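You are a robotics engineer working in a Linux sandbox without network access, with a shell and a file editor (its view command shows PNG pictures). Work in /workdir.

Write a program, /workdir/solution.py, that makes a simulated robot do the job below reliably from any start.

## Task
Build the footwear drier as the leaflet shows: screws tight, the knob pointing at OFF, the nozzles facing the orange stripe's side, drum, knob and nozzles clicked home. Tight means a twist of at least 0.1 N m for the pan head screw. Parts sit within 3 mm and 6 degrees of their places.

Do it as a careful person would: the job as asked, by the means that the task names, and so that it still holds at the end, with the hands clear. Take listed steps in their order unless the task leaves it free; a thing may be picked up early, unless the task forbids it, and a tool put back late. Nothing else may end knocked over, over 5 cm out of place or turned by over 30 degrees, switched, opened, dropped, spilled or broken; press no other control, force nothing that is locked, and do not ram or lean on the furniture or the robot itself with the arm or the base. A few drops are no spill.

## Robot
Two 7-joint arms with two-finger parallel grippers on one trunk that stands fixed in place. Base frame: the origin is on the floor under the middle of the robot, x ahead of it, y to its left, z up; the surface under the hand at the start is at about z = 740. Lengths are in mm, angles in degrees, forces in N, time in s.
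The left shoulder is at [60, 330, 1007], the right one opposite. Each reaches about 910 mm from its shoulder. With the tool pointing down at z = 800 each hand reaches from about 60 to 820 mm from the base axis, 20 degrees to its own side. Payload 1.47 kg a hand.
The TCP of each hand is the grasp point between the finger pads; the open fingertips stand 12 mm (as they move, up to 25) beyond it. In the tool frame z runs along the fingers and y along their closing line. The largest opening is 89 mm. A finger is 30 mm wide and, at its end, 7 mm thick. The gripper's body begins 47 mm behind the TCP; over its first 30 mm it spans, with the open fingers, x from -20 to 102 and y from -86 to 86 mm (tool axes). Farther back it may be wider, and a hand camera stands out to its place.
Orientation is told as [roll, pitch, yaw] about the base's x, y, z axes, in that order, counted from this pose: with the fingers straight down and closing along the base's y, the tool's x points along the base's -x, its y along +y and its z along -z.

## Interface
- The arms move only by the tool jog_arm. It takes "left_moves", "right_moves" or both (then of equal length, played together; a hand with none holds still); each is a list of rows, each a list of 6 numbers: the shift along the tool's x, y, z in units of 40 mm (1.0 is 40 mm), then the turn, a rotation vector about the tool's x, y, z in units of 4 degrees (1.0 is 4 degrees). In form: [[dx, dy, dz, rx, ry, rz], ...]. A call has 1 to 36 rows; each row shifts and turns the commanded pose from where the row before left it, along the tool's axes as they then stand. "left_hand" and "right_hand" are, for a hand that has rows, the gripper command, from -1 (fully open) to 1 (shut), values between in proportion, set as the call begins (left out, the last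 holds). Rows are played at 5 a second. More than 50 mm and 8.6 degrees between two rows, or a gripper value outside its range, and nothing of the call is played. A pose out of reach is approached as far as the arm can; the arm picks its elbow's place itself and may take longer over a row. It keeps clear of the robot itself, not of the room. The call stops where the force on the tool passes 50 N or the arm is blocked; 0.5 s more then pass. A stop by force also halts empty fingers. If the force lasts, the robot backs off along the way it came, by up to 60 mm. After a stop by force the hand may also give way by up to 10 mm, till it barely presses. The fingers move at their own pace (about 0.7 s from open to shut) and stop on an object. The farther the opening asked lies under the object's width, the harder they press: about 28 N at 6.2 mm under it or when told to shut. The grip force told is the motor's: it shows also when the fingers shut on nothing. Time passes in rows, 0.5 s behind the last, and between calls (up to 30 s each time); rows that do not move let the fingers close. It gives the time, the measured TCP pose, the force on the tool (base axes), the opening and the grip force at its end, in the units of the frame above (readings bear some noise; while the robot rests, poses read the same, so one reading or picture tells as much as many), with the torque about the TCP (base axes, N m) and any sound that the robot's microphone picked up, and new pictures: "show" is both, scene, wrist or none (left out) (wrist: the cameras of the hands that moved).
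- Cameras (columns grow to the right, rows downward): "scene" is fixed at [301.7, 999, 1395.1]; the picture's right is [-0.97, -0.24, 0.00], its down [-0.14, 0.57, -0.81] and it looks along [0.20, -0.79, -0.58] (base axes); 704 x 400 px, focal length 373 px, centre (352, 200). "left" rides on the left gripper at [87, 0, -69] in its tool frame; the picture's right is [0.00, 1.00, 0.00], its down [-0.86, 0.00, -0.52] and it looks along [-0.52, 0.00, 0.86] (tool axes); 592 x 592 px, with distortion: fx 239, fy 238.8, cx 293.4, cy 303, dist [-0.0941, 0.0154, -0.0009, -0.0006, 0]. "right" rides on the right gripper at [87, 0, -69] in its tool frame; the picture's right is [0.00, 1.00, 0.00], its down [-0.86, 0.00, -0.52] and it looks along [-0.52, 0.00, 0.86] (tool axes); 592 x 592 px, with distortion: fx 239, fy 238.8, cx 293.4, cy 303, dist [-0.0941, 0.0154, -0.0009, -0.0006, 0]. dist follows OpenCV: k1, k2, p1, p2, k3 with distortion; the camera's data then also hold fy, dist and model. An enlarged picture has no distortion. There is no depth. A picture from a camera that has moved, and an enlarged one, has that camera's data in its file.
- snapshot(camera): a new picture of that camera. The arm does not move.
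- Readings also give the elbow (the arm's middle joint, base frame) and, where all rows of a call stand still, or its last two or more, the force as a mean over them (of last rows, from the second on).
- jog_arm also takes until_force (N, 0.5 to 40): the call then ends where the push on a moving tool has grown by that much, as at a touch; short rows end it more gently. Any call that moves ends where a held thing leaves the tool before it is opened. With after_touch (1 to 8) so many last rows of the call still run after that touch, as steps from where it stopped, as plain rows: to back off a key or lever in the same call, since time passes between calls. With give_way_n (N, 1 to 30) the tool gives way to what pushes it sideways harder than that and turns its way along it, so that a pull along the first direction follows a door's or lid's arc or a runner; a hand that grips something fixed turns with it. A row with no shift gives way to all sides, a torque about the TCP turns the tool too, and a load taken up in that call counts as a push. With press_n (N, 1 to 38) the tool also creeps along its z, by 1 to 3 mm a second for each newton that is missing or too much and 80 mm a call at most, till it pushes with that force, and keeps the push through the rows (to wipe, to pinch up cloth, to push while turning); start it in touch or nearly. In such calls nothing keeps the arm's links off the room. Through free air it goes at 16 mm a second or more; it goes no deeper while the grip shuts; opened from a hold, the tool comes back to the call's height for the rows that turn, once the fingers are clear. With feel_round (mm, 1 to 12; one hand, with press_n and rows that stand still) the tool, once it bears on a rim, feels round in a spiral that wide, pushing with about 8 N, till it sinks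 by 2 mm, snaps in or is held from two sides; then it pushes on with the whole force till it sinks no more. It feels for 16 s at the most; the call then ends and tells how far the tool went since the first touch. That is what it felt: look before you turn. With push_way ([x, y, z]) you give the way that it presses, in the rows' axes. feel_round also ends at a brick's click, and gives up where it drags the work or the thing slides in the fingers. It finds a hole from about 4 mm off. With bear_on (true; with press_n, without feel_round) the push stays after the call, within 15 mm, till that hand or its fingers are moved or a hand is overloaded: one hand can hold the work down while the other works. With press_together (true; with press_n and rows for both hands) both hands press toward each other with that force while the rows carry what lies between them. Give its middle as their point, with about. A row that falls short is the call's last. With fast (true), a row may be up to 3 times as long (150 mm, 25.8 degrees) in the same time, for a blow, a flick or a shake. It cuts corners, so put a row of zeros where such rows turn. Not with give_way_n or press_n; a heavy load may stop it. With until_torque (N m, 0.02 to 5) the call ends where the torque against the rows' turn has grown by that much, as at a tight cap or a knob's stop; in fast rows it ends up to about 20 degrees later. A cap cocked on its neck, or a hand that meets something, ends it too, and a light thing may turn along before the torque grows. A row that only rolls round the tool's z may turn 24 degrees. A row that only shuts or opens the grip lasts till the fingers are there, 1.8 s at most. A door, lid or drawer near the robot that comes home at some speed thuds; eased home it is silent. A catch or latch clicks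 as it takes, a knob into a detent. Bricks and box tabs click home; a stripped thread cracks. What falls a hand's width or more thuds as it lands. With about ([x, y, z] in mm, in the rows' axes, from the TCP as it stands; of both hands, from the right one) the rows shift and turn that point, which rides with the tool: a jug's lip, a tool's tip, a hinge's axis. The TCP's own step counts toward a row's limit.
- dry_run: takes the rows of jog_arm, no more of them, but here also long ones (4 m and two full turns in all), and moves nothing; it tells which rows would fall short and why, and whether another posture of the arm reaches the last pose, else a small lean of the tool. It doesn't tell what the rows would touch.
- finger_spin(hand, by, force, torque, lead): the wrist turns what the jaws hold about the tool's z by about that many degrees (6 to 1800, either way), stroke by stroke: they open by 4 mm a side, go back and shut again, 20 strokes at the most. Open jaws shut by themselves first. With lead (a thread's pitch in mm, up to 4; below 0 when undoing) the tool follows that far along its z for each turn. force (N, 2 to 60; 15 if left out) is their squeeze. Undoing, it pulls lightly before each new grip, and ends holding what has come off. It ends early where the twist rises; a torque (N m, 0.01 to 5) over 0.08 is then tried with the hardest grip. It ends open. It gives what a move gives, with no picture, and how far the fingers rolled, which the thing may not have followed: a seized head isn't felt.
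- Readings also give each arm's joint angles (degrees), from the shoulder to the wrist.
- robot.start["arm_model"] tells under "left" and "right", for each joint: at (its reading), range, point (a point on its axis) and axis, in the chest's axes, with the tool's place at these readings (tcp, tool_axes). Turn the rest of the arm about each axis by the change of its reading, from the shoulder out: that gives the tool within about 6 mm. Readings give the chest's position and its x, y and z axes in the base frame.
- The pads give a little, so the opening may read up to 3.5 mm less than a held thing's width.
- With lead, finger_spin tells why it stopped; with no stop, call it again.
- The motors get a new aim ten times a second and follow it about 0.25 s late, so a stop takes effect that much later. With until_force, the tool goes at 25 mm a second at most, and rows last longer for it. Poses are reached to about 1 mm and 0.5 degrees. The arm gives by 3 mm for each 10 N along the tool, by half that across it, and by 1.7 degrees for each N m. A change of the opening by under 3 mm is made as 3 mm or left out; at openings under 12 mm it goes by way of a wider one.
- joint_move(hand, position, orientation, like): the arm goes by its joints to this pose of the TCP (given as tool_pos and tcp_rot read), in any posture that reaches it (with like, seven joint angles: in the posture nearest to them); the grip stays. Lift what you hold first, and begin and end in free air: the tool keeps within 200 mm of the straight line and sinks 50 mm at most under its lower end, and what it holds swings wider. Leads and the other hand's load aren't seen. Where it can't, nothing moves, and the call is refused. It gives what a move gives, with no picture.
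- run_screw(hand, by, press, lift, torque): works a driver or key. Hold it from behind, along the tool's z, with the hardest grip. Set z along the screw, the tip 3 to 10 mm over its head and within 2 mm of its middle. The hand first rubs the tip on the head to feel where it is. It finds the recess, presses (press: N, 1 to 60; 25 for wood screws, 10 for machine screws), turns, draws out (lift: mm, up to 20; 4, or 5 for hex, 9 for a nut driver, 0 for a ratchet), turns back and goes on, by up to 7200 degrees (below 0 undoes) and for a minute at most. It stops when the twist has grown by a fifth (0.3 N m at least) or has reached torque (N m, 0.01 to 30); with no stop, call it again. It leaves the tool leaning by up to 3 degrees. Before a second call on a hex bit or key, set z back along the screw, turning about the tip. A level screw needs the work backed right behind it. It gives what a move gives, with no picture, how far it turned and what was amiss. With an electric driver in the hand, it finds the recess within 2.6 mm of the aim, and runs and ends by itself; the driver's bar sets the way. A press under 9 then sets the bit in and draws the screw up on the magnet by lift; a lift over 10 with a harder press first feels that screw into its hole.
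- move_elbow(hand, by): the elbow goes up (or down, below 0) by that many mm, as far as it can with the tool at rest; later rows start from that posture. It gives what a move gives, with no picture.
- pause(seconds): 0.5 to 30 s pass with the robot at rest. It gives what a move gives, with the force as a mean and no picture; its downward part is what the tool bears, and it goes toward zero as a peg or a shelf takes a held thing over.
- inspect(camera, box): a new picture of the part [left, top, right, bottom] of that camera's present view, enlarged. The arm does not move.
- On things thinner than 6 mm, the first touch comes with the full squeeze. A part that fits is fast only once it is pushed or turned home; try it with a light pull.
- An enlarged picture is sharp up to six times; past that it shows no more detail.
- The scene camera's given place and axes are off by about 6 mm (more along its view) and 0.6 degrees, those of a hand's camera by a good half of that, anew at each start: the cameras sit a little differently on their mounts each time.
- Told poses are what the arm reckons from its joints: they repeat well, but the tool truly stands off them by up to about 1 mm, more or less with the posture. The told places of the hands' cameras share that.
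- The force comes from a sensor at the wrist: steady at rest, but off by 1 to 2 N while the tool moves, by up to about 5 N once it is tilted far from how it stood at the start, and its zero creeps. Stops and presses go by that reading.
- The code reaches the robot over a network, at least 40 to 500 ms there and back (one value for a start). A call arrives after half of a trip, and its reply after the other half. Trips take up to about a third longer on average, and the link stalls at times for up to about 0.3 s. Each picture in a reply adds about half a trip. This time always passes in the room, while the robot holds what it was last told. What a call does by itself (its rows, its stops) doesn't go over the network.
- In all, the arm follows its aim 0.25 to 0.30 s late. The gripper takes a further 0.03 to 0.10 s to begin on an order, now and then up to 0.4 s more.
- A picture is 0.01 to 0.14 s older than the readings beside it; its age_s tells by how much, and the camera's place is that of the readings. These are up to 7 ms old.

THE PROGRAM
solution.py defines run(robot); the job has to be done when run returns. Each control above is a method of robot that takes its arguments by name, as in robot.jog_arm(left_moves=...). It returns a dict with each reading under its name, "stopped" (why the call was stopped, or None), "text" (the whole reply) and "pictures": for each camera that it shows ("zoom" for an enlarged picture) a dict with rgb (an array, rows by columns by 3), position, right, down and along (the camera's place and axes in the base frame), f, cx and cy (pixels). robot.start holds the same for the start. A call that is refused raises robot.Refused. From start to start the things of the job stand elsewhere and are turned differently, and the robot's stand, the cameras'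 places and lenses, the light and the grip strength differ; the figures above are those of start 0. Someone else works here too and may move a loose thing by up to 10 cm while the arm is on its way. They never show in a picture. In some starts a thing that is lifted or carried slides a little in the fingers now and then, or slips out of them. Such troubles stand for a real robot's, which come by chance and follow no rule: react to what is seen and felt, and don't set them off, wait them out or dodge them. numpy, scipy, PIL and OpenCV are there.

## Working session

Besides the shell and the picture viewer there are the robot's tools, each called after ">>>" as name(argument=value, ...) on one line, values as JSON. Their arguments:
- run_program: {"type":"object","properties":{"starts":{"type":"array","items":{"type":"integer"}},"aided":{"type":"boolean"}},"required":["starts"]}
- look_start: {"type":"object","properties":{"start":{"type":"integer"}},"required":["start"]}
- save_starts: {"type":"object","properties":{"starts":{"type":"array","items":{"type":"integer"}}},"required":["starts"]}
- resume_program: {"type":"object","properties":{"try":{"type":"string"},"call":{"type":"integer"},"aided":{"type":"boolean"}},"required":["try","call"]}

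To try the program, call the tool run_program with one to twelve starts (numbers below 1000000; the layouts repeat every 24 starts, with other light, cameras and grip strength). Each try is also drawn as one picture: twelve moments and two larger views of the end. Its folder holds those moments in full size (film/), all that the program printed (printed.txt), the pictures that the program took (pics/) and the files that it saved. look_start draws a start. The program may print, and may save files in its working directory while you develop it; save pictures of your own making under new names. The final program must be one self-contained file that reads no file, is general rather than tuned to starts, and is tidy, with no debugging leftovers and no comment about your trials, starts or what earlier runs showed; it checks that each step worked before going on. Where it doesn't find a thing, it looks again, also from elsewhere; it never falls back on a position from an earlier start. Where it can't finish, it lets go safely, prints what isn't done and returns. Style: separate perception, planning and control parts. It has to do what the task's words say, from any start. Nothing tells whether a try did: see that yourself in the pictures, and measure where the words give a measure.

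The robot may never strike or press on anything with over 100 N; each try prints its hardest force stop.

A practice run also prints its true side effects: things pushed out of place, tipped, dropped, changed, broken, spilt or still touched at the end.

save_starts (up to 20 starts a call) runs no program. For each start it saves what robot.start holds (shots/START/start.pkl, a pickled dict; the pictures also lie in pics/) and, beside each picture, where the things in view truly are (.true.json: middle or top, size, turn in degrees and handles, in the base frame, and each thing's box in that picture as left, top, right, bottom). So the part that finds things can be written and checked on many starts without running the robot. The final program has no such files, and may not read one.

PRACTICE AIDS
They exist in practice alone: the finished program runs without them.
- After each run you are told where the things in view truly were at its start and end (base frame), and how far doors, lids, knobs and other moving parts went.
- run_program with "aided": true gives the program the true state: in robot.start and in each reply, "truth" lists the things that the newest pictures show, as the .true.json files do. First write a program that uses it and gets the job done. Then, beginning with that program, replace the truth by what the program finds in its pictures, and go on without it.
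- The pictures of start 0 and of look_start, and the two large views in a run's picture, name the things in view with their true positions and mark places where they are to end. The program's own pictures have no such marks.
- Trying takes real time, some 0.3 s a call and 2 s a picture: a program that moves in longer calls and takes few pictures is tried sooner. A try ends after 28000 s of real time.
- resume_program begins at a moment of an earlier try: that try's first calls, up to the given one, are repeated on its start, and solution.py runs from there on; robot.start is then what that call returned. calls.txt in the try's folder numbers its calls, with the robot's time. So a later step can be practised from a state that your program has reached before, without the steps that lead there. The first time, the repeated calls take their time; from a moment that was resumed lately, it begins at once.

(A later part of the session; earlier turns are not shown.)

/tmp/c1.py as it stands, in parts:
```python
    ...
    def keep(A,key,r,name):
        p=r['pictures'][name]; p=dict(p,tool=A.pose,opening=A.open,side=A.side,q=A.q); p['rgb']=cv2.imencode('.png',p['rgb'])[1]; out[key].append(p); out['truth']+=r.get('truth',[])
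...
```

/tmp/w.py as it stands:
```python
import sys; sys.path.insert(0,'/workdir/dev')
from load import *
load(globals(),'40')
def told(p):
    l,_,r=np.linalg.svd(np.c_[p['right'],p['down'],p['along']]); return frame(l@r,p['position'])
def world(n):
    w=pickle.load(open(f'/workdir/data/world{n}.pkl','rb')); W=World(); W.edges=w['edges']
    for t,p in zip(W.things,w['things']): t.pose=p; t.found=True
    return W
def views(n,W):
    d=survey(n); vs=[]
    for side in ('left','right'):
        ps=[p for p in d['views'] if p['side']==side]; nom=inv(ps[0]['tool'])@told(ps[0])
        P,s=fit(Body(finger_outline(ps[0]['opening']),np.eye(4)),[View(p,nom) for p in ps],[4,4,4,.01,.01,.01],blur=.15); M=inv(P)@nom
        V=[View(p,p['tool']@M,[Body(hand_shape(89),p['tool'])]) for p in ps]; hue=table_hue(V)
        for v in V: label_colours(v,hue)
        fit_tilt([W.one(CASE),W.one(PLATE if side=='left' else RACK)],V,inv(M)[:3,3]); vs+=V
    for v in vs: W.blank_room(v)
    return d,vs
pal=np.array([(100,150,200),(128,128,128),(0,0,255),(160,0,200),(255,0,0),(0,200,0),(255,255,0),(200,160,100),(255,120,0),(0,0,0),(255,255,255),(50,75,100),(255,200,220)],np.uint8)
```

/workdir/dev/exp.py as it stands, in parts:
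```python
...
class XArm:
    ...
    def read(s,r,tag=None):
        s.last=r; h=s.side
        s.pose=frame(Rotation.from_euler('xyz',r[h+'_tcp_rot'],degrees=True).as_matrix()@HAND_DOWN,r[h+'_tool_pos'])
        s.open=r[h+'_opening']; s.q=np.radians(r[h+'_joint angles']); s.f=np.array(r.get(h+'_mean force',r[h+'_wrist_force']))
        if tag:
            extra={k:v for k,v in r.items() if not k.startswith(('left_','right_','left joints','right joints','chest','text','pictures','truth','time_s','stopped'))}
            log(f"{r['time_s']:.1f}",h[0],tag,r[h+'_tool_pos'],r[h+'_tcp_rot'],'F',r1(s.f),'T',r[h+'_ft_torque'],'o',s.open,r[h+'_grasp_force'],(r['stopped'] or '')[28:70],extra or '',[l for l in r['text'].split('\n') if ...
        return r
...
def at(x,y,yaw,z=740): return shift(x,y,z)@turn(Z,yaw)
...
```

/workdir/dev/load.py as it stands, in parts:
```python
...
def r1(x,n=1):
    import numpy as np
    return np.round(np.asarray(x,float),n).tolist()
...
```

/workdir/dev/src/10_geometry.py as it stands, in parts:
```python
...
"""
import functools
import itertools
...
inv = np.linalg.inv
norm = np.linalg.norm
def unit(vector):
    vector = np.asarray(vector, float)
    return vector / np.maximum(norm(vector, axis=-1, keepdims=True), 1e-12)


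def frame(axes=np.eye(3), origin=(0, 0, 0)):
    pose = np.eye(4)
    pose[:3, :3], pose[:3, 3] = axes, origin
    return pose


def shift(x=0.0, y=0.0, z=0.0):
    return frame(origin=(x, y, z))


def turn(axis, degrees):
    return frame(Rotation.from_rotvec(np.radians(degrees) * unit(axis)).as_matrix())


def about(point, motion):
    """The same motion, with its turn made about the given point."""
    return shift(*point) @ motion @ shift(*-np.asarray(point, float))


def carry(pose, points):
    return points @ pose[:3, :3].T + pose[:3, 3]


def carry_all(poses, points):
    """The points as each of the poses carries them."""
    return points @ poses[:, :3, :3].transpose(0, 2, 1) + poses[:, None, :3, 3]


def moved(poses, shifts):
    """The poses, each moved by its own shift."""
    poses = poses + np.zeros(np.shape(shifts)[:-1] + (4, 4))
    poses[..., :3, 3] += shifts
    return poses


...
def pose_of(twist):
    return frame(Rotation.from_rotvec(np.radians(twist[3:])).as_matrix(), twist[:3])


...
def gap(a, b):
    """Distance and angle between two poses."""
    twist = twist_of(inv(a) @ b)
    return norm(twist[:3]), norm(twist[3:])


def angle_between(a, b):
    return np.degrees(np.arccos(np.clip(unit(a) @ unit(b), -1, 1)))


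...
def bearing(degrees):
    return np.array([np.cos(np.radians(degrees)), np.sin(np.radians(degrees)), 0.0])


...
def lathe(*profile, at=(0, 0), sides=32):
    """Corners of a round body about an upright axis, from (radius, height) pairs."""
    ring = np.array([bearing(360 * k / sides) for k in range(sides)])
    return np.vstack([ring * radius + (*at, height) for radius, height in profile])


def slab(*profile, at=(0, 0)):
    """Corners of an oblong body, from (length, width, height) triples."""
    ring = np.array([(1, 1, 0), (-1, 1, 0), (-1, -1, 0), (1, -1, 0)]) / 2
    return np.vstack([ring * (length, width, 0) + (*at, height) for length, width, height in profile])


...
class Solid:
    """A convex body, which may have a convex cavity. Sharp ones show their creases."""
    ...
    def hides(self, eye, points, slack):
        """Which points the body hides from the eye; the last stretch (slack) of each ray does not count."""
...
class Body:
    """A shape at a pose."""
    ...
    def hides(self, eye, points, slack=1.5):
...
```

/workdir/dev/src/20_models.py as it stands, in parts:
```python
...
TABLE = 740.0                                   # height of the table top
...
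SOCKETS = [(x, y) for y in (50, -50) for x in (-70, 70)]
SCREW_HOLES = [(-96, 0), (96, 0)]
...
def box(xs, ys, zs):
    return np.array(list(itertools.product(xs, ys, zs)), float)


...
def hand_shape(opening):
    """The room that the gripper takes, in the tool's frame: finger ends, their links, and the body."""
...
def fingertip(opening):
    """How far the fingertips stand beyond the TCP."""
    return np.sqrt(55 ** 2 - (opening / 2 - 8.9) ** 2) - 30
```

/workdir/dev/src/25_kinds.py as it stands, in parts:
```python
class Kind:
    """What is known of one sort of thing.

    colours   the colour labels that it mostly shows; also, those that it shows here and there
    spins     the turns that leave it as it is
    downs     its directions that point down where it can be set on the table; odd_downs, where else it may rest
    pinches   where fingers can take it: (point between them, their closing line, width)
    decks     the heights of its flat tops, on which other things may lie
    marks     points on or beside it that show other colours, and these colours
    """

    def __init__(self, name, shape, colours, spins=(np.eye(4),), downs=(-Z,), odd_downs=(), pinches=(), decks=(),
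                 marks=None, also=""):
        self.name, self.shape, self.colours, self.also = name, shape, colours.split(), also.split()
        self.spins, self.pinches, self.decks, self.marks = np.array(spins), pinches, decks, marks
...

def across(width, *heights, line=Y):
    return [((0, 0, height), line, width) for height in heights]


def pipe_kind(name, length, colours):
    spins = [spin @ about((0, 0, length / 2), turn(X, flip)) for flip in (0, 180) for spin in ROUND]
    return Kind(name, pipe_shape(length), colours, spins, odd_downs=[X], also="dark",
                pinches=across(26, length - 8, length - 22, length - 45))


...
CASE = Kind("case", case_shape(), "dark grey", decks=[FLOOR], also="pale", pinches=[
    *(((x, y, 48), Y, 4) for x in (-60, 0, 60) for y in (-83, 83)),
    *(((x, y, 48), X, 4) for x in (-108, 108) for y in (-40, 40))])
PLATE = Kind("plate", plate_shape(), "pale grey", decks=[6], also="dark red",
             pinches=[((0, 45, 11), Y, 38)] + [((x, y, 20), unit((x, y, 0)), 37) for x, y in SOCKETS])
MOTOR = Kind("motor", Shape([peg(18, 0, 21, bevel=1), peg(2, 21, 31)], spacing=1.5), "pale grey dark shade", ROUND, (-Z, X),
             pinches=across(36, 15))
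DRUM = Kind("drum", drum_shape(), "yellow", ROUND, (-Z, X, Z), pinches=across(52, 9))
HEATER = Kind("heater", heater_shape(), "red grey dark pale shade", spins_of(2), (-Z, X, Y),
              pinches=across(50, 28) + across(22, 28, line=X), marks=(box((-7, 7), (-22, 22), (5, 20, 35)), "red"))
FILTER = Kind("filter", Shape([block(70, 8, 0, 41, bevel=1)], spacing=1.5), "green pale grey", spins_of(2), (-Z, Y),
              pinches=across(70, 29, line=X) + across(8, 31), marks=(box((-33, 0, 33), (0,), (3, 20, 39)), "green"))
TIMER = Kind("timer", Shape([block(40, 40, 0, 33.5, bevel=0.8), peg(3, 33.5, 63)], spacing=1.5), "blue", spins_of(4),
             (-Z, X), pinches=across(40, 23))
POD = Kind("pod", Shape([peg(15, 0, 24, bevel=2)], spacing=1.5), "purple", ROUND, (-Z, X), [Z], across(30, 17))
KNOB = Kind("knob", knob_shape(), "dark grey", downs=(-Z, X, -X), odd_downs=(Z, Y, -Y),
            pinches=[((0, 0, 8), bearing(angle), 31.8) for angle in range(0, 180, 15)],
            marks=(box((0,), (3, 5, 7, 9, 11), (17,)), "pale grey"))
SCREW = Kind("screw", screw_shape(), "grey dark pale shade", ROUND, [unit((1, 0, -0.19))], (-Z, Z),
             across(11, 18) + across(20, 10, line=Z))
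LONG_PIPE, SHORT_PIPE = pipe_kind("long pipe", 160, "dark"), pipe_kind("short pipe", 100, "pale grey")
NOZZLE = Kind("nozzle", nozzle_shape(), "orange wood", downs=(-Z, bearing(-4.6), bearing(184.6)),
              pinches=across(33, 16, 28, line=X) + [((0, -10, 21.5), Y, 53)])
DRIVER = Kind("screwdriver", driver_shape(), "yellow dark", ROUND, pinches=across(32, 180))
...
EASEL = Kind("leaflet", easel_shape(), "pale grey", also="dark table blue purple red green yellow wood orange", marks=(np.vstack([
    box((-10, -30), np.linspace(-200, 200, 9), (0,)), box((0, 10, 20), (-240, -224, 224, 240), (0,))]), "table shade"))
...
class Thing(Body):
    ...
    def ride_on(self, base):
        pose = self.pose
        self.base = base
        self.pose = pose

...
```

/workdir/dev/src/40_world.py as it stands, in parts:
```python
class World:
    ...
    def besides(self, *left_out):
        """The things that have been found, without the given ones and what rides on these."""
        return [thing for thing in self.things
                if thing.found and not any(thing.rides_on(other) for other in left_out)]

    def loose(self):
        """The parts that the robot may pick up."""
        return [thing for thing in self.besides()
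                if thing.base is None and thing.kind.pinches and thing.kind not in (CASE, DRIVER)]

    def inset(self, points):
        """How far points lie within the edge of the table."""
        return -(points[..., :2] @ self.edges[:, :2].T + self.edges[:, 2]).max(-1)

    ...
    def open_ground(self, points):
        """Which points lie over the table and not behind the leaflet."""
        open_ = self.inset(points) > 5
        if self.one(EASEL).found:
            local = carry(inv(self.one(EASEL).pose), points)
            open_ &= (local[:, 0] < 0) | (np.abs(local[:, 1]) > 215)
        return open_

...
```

```bash
cd /workdir; mv dev/src/50_kinematics.py dev/old/50_kinematics_numeric.py; rm -f data/world1[2-9].pkl data/world2[0-3].pkl
python - <<'E'
p='/workdir/dev/src/25_kinds.py'; s=open(p).read()
s=s.replace("(point between them, their closing line, width)","(point between them, their closing line, width, cost)")
s=s.replace('''def across(width, *heights, line=Y):
    return [((0, 0, height), line, width) for height in heights]''','''def across(width, *heights, line=Y, cost=0.0):
    return [((0, 0, height), line, width, cost) for height in heights]''')
s=s.replace("pinches=across(26, length - 8, length - 22, length - 45))","pinches=across(26, length - 20) + across(26, length - 8, length - 45, cost=0.4))")
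s=s.replace("Y, 4) for x","Y, 4, 0) for x").replace("X, 4) for x","X, 4, 0) for x")
s=s.replace("[((0, 45, 11), Y, 38)] + [((x, y, 20), unit((x, y, 0)), 37) for","[((0, 45, 11), Y, 38, 0)] + [((x, y, 20), unit((x, y, 0)), 37, 1.5) for")
s=s.replace("across(22, 28, line=X)","across(22, 28, line=X, cost=0.3)").replace("across(8, 31)","across(8, 31, cost=0.3)")
s=s.replace("bearing(angle), 31.8) for","bearing(angle), 31.8, 0) for").replace("across(20, 10, line=Z)","across(20, 10, line=Z, cost=2.0)")
s=s.replace("[((0, -10, 21.5), Y, 53)]","[((0, -10, 21.5), Y, 53, 0.5)]").replace("across(33, 16, 28, line=X)","across(33, 16, 26, line=X)")
open(p,'w').write(s)
E
cat > dev/src/50_planning.py <<'E'


# ======================================================================================================
# PLANNING
# ======================================================================================================

HAND_DOWN = np.diag([-1.0, 1.0, -1.0])          # the tool's axes where roll, pitch and yaw read zero
HOVER = 70                                      # from this far above a grip the hand takes its last look
PICK_GAP, RELEASE_GAP = 7, 4                    # the room between each open finger and the part


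def pointing_down(place, yaw=180, lean=0):
    """A tool pose. At yaw 180 the camera is on the far side; a lean raises the camera's side."""
    return shift(*place) @ turn(Z, yaw) @ turn(Y, lean) @ frame(HAND_DOWN)


def excess(value, easy, limit):
    """A cost that is zero up to the easy value, rises to one at the limit, and is infinite beyond it."""
    share = np.maximum((value - easy) / (limit - easy), 0)
    return np.where(share > 1, np.inf, share ** 2)


def dots(a, b):
    return (a * b).sum(-1, keepdims=True)


class Posture:
    """How an arm stands, with its elbow up, when its tool is at each of the given poses."""

    UPPER_ARM, FOREARM, KINK, WRIST, HAND = 298, 351, np.radians(12.7), 76, 247

    def __init__(self, shoulder, tools):
        along = tools[:, :3, 2]
        flange = tools[:, :3, 3] - self.HAND * along - shoulder
        forearm = unit(flange * (1, 1, 0))
        for _ in range(4):
            outward = unit(forearm - dots(forearm, along) * along)
            wrist = flange - self.WRIST * outward
            stretch = norm(wrist, axis=1, keepdims=True)
            way = wrist / stretch
            up = unit(Z - way[:, 2:] * way)
            ahead = (self.UPPER_ARM ** 2 - self.FOREARM ** 2 + stretch ** 2) / (2 * stretch)
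            height = np.sqrt(np.maximum(self.UPPER_ARM ** 2 - ahead ** 2, 0))
            dip = np.arctan2(height, stretch - ahead) + self.KINK
            forearm = np.cos(dip) * way - np.sin(dip) * up
        under = -np.sin(dip) * way - np.cos(dip) * up
        self.wrist, self.elbow = shoulder + wrist, shoulder + ahead * way + height * up
        self.stretch = stretch[:, 0]
        self.bend = np.degrees(np.arccos(np.clip(dots(forearm, along), -1, 1)))[:, 0]
        self.roll = np.degrees(np.arctan2(np.abs(dots(np.cross(forearm, under), along)), dots(under, along)))[:, 0]
        self.twist = np.degrees(np.arctan2(dots(outward, tools[:, :3, 1]), dots(outward, tools[:, :3, 0])))[:, 0]

    def strain(self, lenient=0):
        """The cost of each posture, leaving out the twist of the last joint."""
        return (1.5 * excess(self.stretch, 570, 636 + 7 * lenient) + excess(-self.stretch, -300, -240 + 30 * lenient)
                + excess(-self.bend, -35, -12 + 6 * lenient) + excess(self.bend, 115, 140 + 10 * lenient)
                + excess(self.roll, 80, 115 + 15 * lenient))

    def cost(self):
        return self.strain() + excess(np.abs(self.twist), 100, 150) + np.abs(self.twist) / 600

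    def links(self):
        """Points along the forearm."""
        return self.wrist[:, None] + np.array([0, 0.2, 0.4])[:, None] * (self.elbow - self.wrist)[:, None]


@functools.cache
def hand_cloud(opening, shut_to=None):
    """Points on the hand, the corners first, and for each the margin (see Relief) that it must keep."""
    solids = hand_shape(opening).solids
    parts = [(solid, 5, 1) for solid in solids[:4]] + [(solid, 8, 2) for solid in solids[4:8]] + [(solids[8], 16, 3)]
    parts += [(Solid(corners), 18, 3) for corners in (box((30, 107), (-15, 15), (-150, -62)),
                                                      box((-55, -30), (-17, 17), (-118, -80)),
                                                      lathe((50, -160), (50, -210), sides=8))]
    if shut_to is not None:
        parts += [(solid, 8, 1) for solid in hand_shape(shut_to).solids[:2]]
    clouds = [(solid.corners, margin) for solid, _, margin in parts]
    clouds += [(solid.skin(spacing), margin) for solid, spacing, margin in parts]
    return (np.vstack([points for points, _ in clouds]).astype(np.float32),
            np.concatenate([np.full(len(points), margin) for points, margin in clouds]))


class Relief:
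    """The height of whatever stands on the table, as maps with ever wider margins."""

    CELL, CORNER, SIZE = 2.0, np.float32([100, -800]), (600, 1000)
    MARGINS = [(0, 0), (2, 0.6), (4, 3), (10, 8), (26, 20), (60, 50)]           # sideways and upward
    NARROW, WIDE, FOREARM = 3, 4, 5

    def __init__(self, bodies, floor=TABLE):
        top = np.full(self.SIZE, floor, np.float32)
        for body in bodies:
            skin = body.skin().astype(np.float32)
            np.maximum.at(top.ravel(), self._cells(skin), skin[:, 2])
        maps, rounds = [], 0
        for sideways, upward in self.MARGINS:
            for rounds in range(rounds + 1, int(sideways / self.CELL) + 1):
                top = cv2.dilate(top, cv2.getStructuringElement(cv2.MORPH_RECT if rounds % 2 else cv2.MORPH_CROSS, (3, 3)))
            maps.append(top + upward)
        self.maps = np.array(maps)

    def _cells(self, points):
        rows, columns = (np.clip(((points[..., axis] - self.CORNER[axis]) / self.CELL).astype(np.int32), 0, size - 1)
                         for axis, size in enumerate(self.SIZE))
        return rows * self.SIZE[1] + columns

    def room(self, points, *margins):
        """How far each cloud of points stands above the relief, for each of the given margins."""
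        cells = self._cells(points)
        return [(points[..., 2] - self.maps.ravel()[cells + margin * self.maps[0].size]).min(-1) for margin in margins]

    def cost(self, tools, cloud):
        """The cost of lowering the hand straight down to each pose: infinite if it would touch something."""
        (points, margins), tools = cloud, tools.astype(np.float32)
        cost = np.full(len(tools), np.inf)
        likely = np.flatnonzero(self.room(carry_all(tools, points[:80]), margins[:80])[0] > 0)
        for part in np.array_split(likely, 1 + len(likely) // 200):
            least, more, most = self.room(carry_all(tools[part], points), margins, margins + 1, margins + 2)
            cost[part] = np.where(least > 0, 0.8 * (more < 0) + 0.3 * (most < 0), np.inf)
        return cost

    def free_ground(self, world):
        """Points on the table, and how far each lies from all things and from the table's edge."""
        points = box(*(corner + self.CELL * np.arange(0, size, 2) for corner, size in zip(self.CORNER, self.SIZE)), (TABLE,))
        bare = self.maps[2, ::2, ::2] < TABLE + 4
        bare &= world.open_ground(points).reshape(bare.shape)
        return points, 2 * self.CELL * cv2.distanceTransform(bare.astype(np.uint8), cv2.DIST_L2, 5).ravel() + 4


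def curve(shoulder, start, end, long_way, bulge):
    """Poses from start to end that turn about the vertical. A bulge draws them toward an easy, upright posture."""
    change = end[:3, :3] @ start[:3, :3].T
    yaw = np.degrees(np.arctan2(change[1, 0] - change[0, 1], change[0, 0] + change[1, 1]))
    tilt = Rotation.from_matrix(turn(Z, -yaw)[:3, :3] @ change).as_rotvec()
    yaw -= np.copysign(360, yaw) * long_way
    count = max(gap(start, end)[0] / 22, (abs(yaw) + np.degrees(norm(tilt))) / 5, 20 * bulge, 1)
    share = np.linspace(0, 1, int(np.ceil(count)) + 1)[:, None]
    axes = (Rotation.from_rotvec(share * np.radians(yaw) * Z) * Rotation.from_rotvec(share * tilt)).as_matrix() @ start[:3, :3]
    places = start[:3, 3] + share * (end - start)[:3, 3]
    pull, outward = bulge * np.sin(np.pi * share), (places - shoulder) * (1, 1, 0)
    poses = np.tile(np.eye(4), (len(share), 1, 1))
    poses[:, :3, :3] = Rotation.from_rotvec(pull * np.cross(axes[:, :, 2], -Z)).as_matrix() @ axes
    poses[:, :3, 3] = places + pull * (450 * unit(outward) - outward)
    return poses


def route(shoulder, relief, start, end, points, twist=None):
    """Poses that take the points (of hand and load) from straight above start to straight above end, or None."""
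    for margin, bulge in itertools.product((Relief.WIDE, Relief.NARROW), (0, 0.4, 0.8)):
        for long_way in (False, True):
            poses = curve(shoulder, start, end, long_way, bulge)
            lifts = np.maximum(-relief.room(carry_all(poses, points), margin)[0],
                               -relief.room(Posture(shoulder, poses).links(), Relief.FOREARM)[0]).clip(0)
            steps = np.abs(np.subtract.outer(np.arange(len(poses)), np.arange(len(poses))))
            poses[:, 2, 3] += (lifts - 25 * np.maximum(steps - 1, 0)).max(1)
            posture = Posture(shoulder, poses)
            twists = np.unwrap(posture.twist, period=360)
            twists += 0 if twist is None else 360 * np.round((twist - twists[0]) / 360)
            strain = np.isinf(posture.strain(lenient=1)) | (np.abs(twists) > max(163, abs(twists[0]) + 1))
            if not strain[2:].any() and not strain[-1] and posture.stretch.max() < 646:
                return poses
    return None


def load_points(kind, grip):
    """Points on a held part, in the tool's frame."""
    return carry(inv(grip), kind.shape.skin[:400])


class Grips:
    """Ways to hold a thing: tool poses in its own frame, with their widths and costs."""

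    PADS = [(0, 22, 0), (0, 13, 0.1), (0, 6.5, 0.4), (0, 4, 0.8), (9, 6, 0.9), (-9, 6, 0.9), (11.5, 2.7, 1.6),
            (-11.5, 2.7, 1.6)]                  # where a pad touches: off its middle, back from its tip; and the cost

    def __init__(self, poses, widths, costs):
        self.poses, self.widths, self.costs = np.array(poses), np.array(widths), np.array(costs)

    @classmethod
    @functools.cache
    def of(cls, kind):
        turns = [turn(Y, angle) @ turn(Z, flip) for angle in np.arange(0, 360, 11.25) for flip in (0, 180)]
        grips = []
        for point, line, width, cost in kind.pinches:
            down = -Z if abs(line[2]) < 0.5 else X
            pinch = frame(np.c_[np.cross(line, down), line, down], point)
            for side, back, pad_cost in cls.PADS:
                pad = shift(-side, 0, back - fingertip(width))
                grips += [(pinch @ spin @ pad, width, cost + pad_cost) for spin in turns]
        return cls(*zip(*grips))


def pick_opening(width):
    return round(min(width + 2 * PICK_GAP, 88))


def release_opening(width):
    return round(max(width + 2 * RELEASE_GAP, 14))


Move = collections.namedtuple("Move", "cost arm start grip width goal")
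Move.__doc__ = "An arm takes a thing by a grip from its pose at the start to a goal."


class Planner:
    """Chooses how to move one thing. It shuns the tool poses at which something has gone wrong."""

    RELAY = 1.5                                 # the cost of setting a thing down on the way

    def __init__(self, world, thing, arms, shunned=(), grips=None):
        self.world, self.thing, self.arms, self.shunned = world, thing, arms, shunned
        self.kind, self.grips = thing.kind, grips or Grips.of(thing.kind)
        self.around = Relief(world.besides(thing))
        self.held = thing.base in arms
        if self.held:
            self.starts, self.picks = thing.pose[None], {thing.base: self.grips.costs[None]}
        else:
            whole, self.starts = Relief(world.besides()), thing.pose @ self.kind.spins
            self.picks = {arm: self.rate(arm, self.starts, whole, HOVER, picking=True) + self.grips.costs for arm in arms}

    def rate(self, arm, poses, relief, rise, picking=False, wanted=True):
        """The cost of each wanted grip at each pose of the thing, if the hand comes down by rise."""
        grips, ups = self.grips, poses[:, 2, :3]
        slant, sink = ups @ grips.poses[:, :3, 1].T, -ups @ grips.poses[:, :3, 2].T
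        which, grip = np.nonzero((np.abs(slant) < 0.2) & (sink > 0.42) & wanted)
        tools = poses[which] @ grips.poses[grip]
        low = Posture(arm.shoulder, tools)
        cost = np.maximum(low.cost(), Posture(arm.shoulder, moved(tools, rise * Z)).cost())
        cost += 3.5 * (1 - sink[which, grip]) + 20 * slant[which, grip] ** 2 + 3 * np.maximum(-tools[:, 2, 0], 0)
        cost[relief.room(low.links(), Relief.FOREARM)[0] < 0] = np.inf
        for pose in self.shunned:
            cost += 1.5 * (((tools - pose)[:, :3] / (0.5, 0.5, 0.5, 60)) ** 2).sum((1, 2)).clip(0, 1) ** 4 * -1 + 1.5
        for width in np.unique(grips.widths):
            some = np.flatnonzero((grips.widths[grip] == width) & np.isfinite(cost))
            cloud = hand_cloud(pick_opening(width)) if picking else hand_cloud(release_opening(width), round(width))
            cost[some] += relief.cost(tools[some], cloud)
        costs = np.full(slant.shape, np.inf)
        costs[which, grip] = cost
        return costs

    def _can_pick(self, arm):
        return np.isfinite(self.picks[arm]).any(0)

    def _move(self, arm, goals, places, rise):
        """The cheapest move to one of the goals for which there is a route."""
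        picks, grips = self.picks[arm], self.grips
        totals = picks.min(0) + places.min(0)
        for index in np.argsort(totals)[:4]:
            if np.isfinite(totals[index]):
                start, goal = self.starts[picks[:, index].argmin()], goals[places[:, index].argmin()]
                grip, width = grips.poses[index], grips.widths[index]
                points = np.vstack([hand_cloud(round(width))[0][::3], load_points(self.kind, grip)])
                if route(arm.shoulder, self.around, start @ grip, shift(z=rise) @ goal @ grip, points) is not None:
                    return Move(totals[index], arm, start, grip, width, goal)
        return None

    def _spots(self, arms, keep_out):
        """A few free places on the table that these arms reach."""
        points, room = (Relief(self.world.besides(self.thing) + keep_out) if keep_out else self.around).free_ground(self.world)
        room = room - norm(self.kind.shape.corners - self.kind.heart, axis=1).max() * (0.5 if "pipe" in self.kind.name else 1)
        cost = 2 * excess(-room, -75, -8) + norm(points - self.thing.heart, axis=1) / 1500
        for arm in arms:
            distance = norm((points - arm.shoulder)[:, :2], axis=1)
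            cost += excess(distance, 540, 740) + excess(-distance, -420, -300)
        for _ in range(2):
            if np.isfinite(cost.min()):
                spot = points[cost.argmin()]
                yield spot, cost.min()
                cost[norm(points - spot, axis=1) < 110] = np.inf

    def _set_down(self, arm, spot, sequel):
        """The move that stands the thing at a spot so that it and its sequel (a cost for each pose) are cheapest."""
        stands = shift(*spot) @ np.vstack(self.kind.stands)
        poses = (stands[:, None] @ self.kind.spins).reshape(-1, 4, 4)
        places = self.rate(arm, poses, self.around, 40, wanted=self._can_pick(arm)).reshape(len(stands), len(self.kind.spins), -1)
        first = (places.min(1) + self.picks[arm].min(0)).min(1)
        usable = np.flatnonzero(np.isfinite(first))
        later = sequel(stands[usable]) + 0.5 * (usable >= len(self.kind.stands[0])) if len(usable) else usable
        for index in np.argsort(first[usable] + later)[:3]:
            move = self._move(arm, stands[usable[index]] @ self.kind.spins, places[usable[index]], 40)
            if move:
                return move._replace(cost=move.cost + later[index])
        return None

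    def aside(self, keep_out=()):
        """A move to any free place, as nearly upright as can be."""
        return cheapest(move._replace(cost=move.cost + cost)
                        for arm in self.picks if self._can_pick(arm).any()
                        for spot, cost in self._spots([arm], list(keep_out))
                        if (move := self._set_down(arm, spot, lambda stands: 1 - stands[:, 2, 2])))

    def toward(self, home, rise):
        """The move that takes the thing home, or the first of the moves that do so by way of the table."""
        homes = home @ self.kind.spins
        seats = {arm: self.rate(arm, homes, self.around, rise) for arm in self.arms}
        direct = cheapest(self._move(arm, homes, seats[arm], rise) for arm in self.picks)
        if direct and direct.cost < 4.5:
            return direct

        def sequel(arm, stands):
            ends = seats[arm].min(0) + self.grips.costs
            picks = self.rate(arm, (stands[:, None] @ self.kind.spins).reshape(-1, 4, 4), self.around, HOVER,
                              picking=True, wanted=np.isfinite(ends))
            tilts = 1 - ((stands[:, None] @ self.kind.spins)[..., 2, 2]).max(1)
            return self.RELAY + np.minimum((picks + ends).reshape(len(stands), -1).min(1), 20 + 3 * tilts)

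        relays = (move._replace(cost=move.cost + cost)
                  for first in self.picks if self._can_pick(first).any()
                  for second in self.arms if np.isfinite(seats[second]).any()
                  for spot, cost in self._spots({first, second}, [])
                  if (move := self._set_down(first, spot, functools.partial(sequel, second))))
        return cheapest([direct, *relays])


def cheapest(moves):
    return min(filter(None, moves), key=lambda move: move.cost, default=None)


def case_place(world, shoulder):
    """Where the case should stand so that an upright tool reaches all of it, and the things that are in the way."""
    case = world.one(CASE)
    steps = box(np.arange(-300, 61, 15), np.arange(-210, 301, 15), np.arange(-90, 91, 15))
    shares = np.linspace(0, 1, 7)
    turns = {yaw: np.array([about(case.pose[:3, 3], turn(Z, yaw * share)) @ case.pose for share in shares])
             for yaw in np.unique(steps[:, 2])}
    paths = moved(np.array([turns[yaw] for yaw in steps[:, 2]]), shares[:, None] * (steps * (1, 1, 0))[:, None])
    work = carry_all(paths[:, -1], np.array([(*place, 0) for place in SOCKETS + SCREW_HOLES]))
    reach = norm((work - shoulder)[..., :2], axis=2)
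    cost = (1.5 * excess(reach.max(1), 560, 622) + excess(-reach.min(1), -380, -320) + norm(steps[:, :2], axis=1) / 150
            + np.abs(steps[:, 2]) / 25 + 1.5 * steps.any(1)
            + excess(-world.inset(carry_all(paths[:, -1], slab((220, 170, 0)))).min(1), -25, -4))
    paths, cost = paths[np.isfinite(cost)], cost[np.isfinite(cost)]
    in_the_way = {}
    for thing in world.besides(case):
        points = carry(thing.pose, np.vstack([thing.shape.skin[:60], thing.shape.corners[::1 + len(thing.shape.corners) // 40]]))
        if thing.kind is EASEL:
            points = carry(thing.pose, box((0,), np.arange(-212, 213, 10), (0,)))
        local = np.abs(carry_all(inv(paths).reshape(-1, 4, 4).astype(np.float32), points.astype(np.float32))[..., :2])
        room = np.maximum(local[..., 0] - 110, local[..., 1] - 85).min(1).reshape(len(paths), -1)
        if thing in world.loose():
            in_the_way[thing] = room.min(1) < np.clip(room[:, 0] - 1, 3, 12)
            cost += in_the_way[thing] * (5 if thing.kind is PLATE else 1.5)
        else:
            cost[room.min(1) < np.minimum(room[:, 0] - 1, 20)] = np.inf
        if thing.kind is DRIVER:
            cost += 3 * excess(-room[:, -1], -120, -30)
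    if not np.isfinite(cost).any():
        return case.pose[None], []
    return paths[cost.argmin()], [thing for thing, hit in in_the_way.items() if hit[cost.argmin()]]


def plan_drag(world, arm, path, shunned):
    """The grip on the case's wall with which to draw it along the path."""
    planner = Planner(world, world.one(CASE), [arm], shunned)
    grips = planner.grips
    pulls = carry(path[0], grips.poses[:, :3, 3]) - path[0][:3, 3]
    lever = np.abs(np.cross(pulls, unit((path[-1] - path[0])[:3, 3]))[:, 2])
    totals = (planner.picks[arm][0] + planner.rate(arm, path[1:], planner.around, HOVER, picking=True).max(0)
              + lever / 60 + excess(grips.poses[:, 2, 2], -1, -0.9))
    best = totals.argmin()
    if np.isfinite(totals[best]):
        return Move(totals[best], arm, path[0], grips.poses[best], grips.widths[best], path[-1])
    return None


def plan_press(arms, relief, point):
    """The arm and the upright pose with which shut fingertips press on a point."""
    tools = np.array([pointing_down(point + fingertip(0) * Z, yaw) for yaw in range(0, 360, 15)])
    costs = np.array([Posture(arm.shoulder, moved(tools, 25 * Z)).cost() + relief.cost(moved(tools, 10 * Z), hand_cloud(0))
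                      for arm in arms])
    arm, tool = np.unravel_index(costs.argmin(), costs.shape)
    return (arms[arm], tools[tool]) if np.isfinite(costs.min()) else (None, None)


def plan_view(arms, world, thing, earlier=()):
    """The arm and the pose from which its camera sees a thing well, and otherwise than from the earlier eyes."""
    others, skin = world.besides(thing), carry(thing.pose, thing.shape.skin[:40])
    relief, points = Relief(others + [thing]), hand_cloud(88)[0][::3]
    turns = np.array([pointing_down((0, 0, 0), yaw, lean) for yaw in range(0, 360, 30) for lean in (0, 15, 30, 45)])
    options = []
    for arm, extra in itertools.product(arms, (0, 60, 140)):
        cameras = turns @ arm.mount
        distance = 150 + thing.shape.radius + extra
        eyes = thing.heart - distance * unit(cameras[:, :3, 2] - 0.1 * cameras[:, :3, 1])
        tools = moved(turns, eyes - cameras[:, :3, 3])
        cost = Posture(arm.shoulder, tools).cost() + extra / 100 + 0.5 * arm.parked
        cost[relief.room(carry_all(tools, points), Relief.WIDE)[0] < 0] = np.inf
        for eye in earlier:
            cost += 2 * np.exp(-norm(eyes - eye, axis=1) / 60)
        options += [(cost[index], arm, tools[index], eyes[index]) for index in np.flatnonzero(np.isfinite(cost))]
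    options = sorted(options, key=lambda option: option[0])[:40]
    hidden = [np.any([body.hides(eye, skin) for body in others], axis=0).mean() for *_, eye in options]
    if not options:
        return None, None
    return options[np.argmin([option[0] + 5 * share for option, share in zip(options, hidden)])][1:3]
E
sed -i 's/^import functools$/import collections\nimport functools/' dev/src/10_geometry.py
python - <<'E'
p='/workdir/dev/src/50_planning.py'; s=open(p).read()
s=s.replace("""            cost += 1.5 * (((tools - pose)[:, :3] / (0.5, 0.5, 0.5, 60)) ** 2).sum((1, 2)).clip(0, 1) ** 4 * -1 + 1.5
""","""            cost += 1.5 * (norm((tools - pose)[:, :3] / (0.6, 0.6, 0.6, 60), axis=(1, 2)) < 1)
""")
open(p,'w').write(s)
E
cat > /tmp/plan.py <<'E'
exec(open('/tmp/w.py').read().replace("'40'","'50'"))
class A:
    def __init__(s,n,y): s.side=n; s.shoulder=np.array([60,y,1007.]); s.parked=True; s.mount=pose_of(np.array([87.05,0,-69.6,-24.456,-24.409,87.632]))
arms=[A('L',330),A('R',-330)]
def desc(m):
    a,b=m.start@m.grip,m.goal@m.grip; P=Posture(m.arm.shoulder,np.array([a,b]))
    return '%s%.1f(w%d l%d/%d)'%(m.arm.side,m.cost,m.width,angle_between(a[:3,2],-Z),angle_between(b[:3,2],-Z))
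for n in map(int,sys.argv[1:]):
    W=world(n); t0=time.time(); out=[]
    case=W.one(CASE); path,bl=case_place(W,arms[0].shoulder); out.append('case %s->%s yaw %d %s %.0fs'%(r1(path[0][:2,3],0),r1(path[-1][:2,3],0),gap(path[0],path[-1])[1],[b.kind.name for b in bl],time.time()-t0))
    for b in bl:
        m=Planner(W,b,arms).aside([Body(CASE.shape,p) for p in path]); out.append('aside '+(desc(m) if m else 'NONE'))
        if m: b.pose=m.goal
    if gap(path[0],path[-1])[0]>1:
        m=plan_drag(W,arms[0],path,[]); out.append('drag '+(desc(m) if m else 'NONE')); case.pose=path[-1]
    def install(kind,base,local,rise,top=None):
        home=base.pose@local; txt=kind.name[:6]+':'; t=time.time()
        for th in sorted([t for t in W.loose() if t.kind is kind],key=lambda t:norm(t.heart-home[:3,3])):
            for k in range(4):
                m=Planner(W,th,arms).toward(home,rise)
                if not m: txt+='NONE '; break
                txt+=desc(m); th.pose=m.goal
                if norm(th.heart-carry(home,kind.heart))<3: break
            if m: break
        th.pose=home; th.ride_on(base)
        if top and plan_press(arms,Relief(W.besides()),carry(home,top*Z))[0] is None: txt+=' NOPRESS'
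        out.append(txt+('[%.0fs]'%(time.time()-t) if time.time()-t>3 else '')); return th
    mo=install(MOTOR,case,shift(0,12,8),30); install(DRUM,mo,shift(z=23),30,17)
    for x in(-58,58): install(HEATER,case,shift(x,0,8),35)
    install(FILTER,case,shift(0,60,8),35); install(TIMER,case,shift(0,-48,8),30); pl=install(PLATE,case,shift(z=52),35)
    for h in SCREW_HOLES: install(SCREW,pl,shift(*h,-4),25).local[2,3]=-10
    install(POD,pl,shift(0,45,6),30); install(KNOB,pl,shift(0,-48,7.7),35,17)
    ps=[install(k,pl,shift(*s,6),50) for k,s in zip([LONG_PIPE]*2+[SHORT_PIPE]*2,SOCKETS)]
    for p in ps[::-1]: install(NOZZLE,p,shift(z=(160 if p.kind is LONG_PIPE else 100)-14),64,46)
    print(n,'%.0fs'%(time.time()-t0),' '.join(out),flush=True)
E
(python /tmp/plan.py 0 1 > /tmp/a.txt 2>&1 &  python /tmp/plan.py 9 3 > /tmp/b.txt 2>&1; wait); cat /tmp/a.txt /tmp/b.txt
```

```text
0 12s case [693.0, 138.0]->[588.0, 243.0] yaw 0 ['heater', 'motor', 'knob'] 1s aside L2.1(w22 l0/0) aside R1.0(w36 l0/0) aside L2.6(w31 l0/0) drag L1.2(w4 l0/0) motor:L3.9(w36 l22/22) drum:L2.1(w52 l0/0) heater:L1.2(w50 l0/0) heater:L1.3(w50 l0/0) filter:L1.7(w70 l0/0) timer:L1.4(w40 l0/0) plate:L2.8(w37 l0/0) screw:L28.0(w11 l0/0)L26.2(w11 l0/0)L26.2(w11 l0/0)L26.2(w11 l0/0) screw:L27.1(w11 l0/0)L27.0(w11 l0/0)L27.0(w11 l0/0)L27.0(w11 l0/0) pod:L1.6(w30 l0/0) knob:L1.5(w31 l0/0) long p:R1.0(w26 l22/22) long p:R2.6(w26 l33/33) short :L1.9(w26 l11/11) short :R2.7(w26 l0/0)L0.7(w26 l0/0) nozzle:L2.2(w33 l0/0) nozzle:L11.1(w53 l34/56)L1.0(w33 l0/0) nozzle:R11.5(w53 l4/4)L7.4(w53 l34/56) nozzle:R10.1(w53 l34/56)L1.2(w33 l0/0)
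1 7s case [684.0, 215.0]->[609.0, 230.0] yaw 0 ['short pipe'] 1s aside L3.1(w26 l45/0) drag L0.9(w4 l0/0) motor:L1.5(w36 l0/0) drum:L1.9(w52 l0/0) heater:L3.8(w50 l11/11) heater:R3.1(w50 l11/11) filter:L1.6(w70 l0/0) timer:L1.1(w40 l0/0) plate:L2.6(w37 l0/0) screw:L27.3(w11 l0/0)L27.0(w11 l0/0)L27.0(w11 l0/0)L27.0(w11 l0/0) screw:NONE  pod:L1.6(w30 l0/0) knob:L2.0(w31 l0/0) long p:L2.0(w26 l33/33) long p:R1.8(w26 l33/33) short :L0.8(w26 l0/0) short :R2.1(w26 l22/22) nozzle:L8.0(w53 l34/56) nozzle:L1.3(w33 l11/11) nozzle:R7.1(w53 l34/56) nozzle:R27.0(w53 l4/4)L9.4(w53 l34/56)L1.0(w33 l0/0)
9 11s case [753.0, 177.0]->[588.0, 207.0] yaw 90 ['heater', 'drum', 'motor'] 0s aside R1.0(w50 l0/0) aside L2.4(w52 l0/0) aside R1.5(w36 l11/11) drag L1.2(w4 l0/0) motor:L3.0(w36 l22/22) drum:L1.4(w52 l0/0) heater:L2.0(w50 l0/0) heater:R5.0(w50 l0/0)L1.5(w50 l11/11) filter:L1.7(w70 l0/0) timer:L1.2(w40 l0/0) plate:L2.8(w37 l11/11) screw:L27.1(w11 l0/0)L27.1(w11 l0/0)L27.1(w11 l0/0)L27.1(w11 l0/0) screw:L26.4(w11 l0/0)L26.3(w11 l0/0)L26.3(w11 l0/0)L26.3(w11 l0/0) pod:L1.4(w30 l0/0) knob:L1.4(w31 l0/0) long p:R1.9(w26 l33/33) long p:R1.9(w26 l33/33) short :L0.7(w26 l0/0) short :L3.8(w26 l33/33) nozzle:L2.8(w53 l11/11) nozzle:R27.5(w53 l12/12)R11.1(w53 l34/56)L1.0(w33 l0/0) nozzle:R3.6(w33 l0/0)L1.2(w33 l11/11) nozzle:R3.4(w33 l11/11)L0.8(w33 l0/0)
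3 8s case [642.0, 128.0]->[567.0, 158.0] yaw 0 ['filter', 'drum'] 1s aside R1.1(w8 l0/0) aside L1.7(w52 l0/0) drag L1.2(w4 l0/0) motor:L1.5(w36 l0/0) drum:L1.0(w52 l0/0) heater:L1.3(w50 l0/0) heater:NONE  filter:R3.0(w70 l22/22) timer:L1.1(w40 l0/0) plate:L2.5(w38 l0/0) screw:L28.1(w11 l0/0)L26.3(w11 l0/0)L26.3(w11 l0/0)L26.3(w11 l0/0) screw:L27.2(w11 l0/0)L27.0(w11 l0/0)L27.0(w11 l0/0)L27.0(w11 l0/0) pod:L1.7(w30 l0/0) knob:L1.4(w31 l0/0) long p:R2.1(w26 l33/33) long p:R1.0(w26 l22/22) short :L1.0(w26 l11/11) short :R0.8(w26 l11/11) nozzle:R1.0(w33 l0/0) nozzle:L2.0(w33 l11/11) nozzle:L1.8(w33 l22/22) nozzle:R9.3(w53 l34/56)L0.8(w33 l0/0)
```

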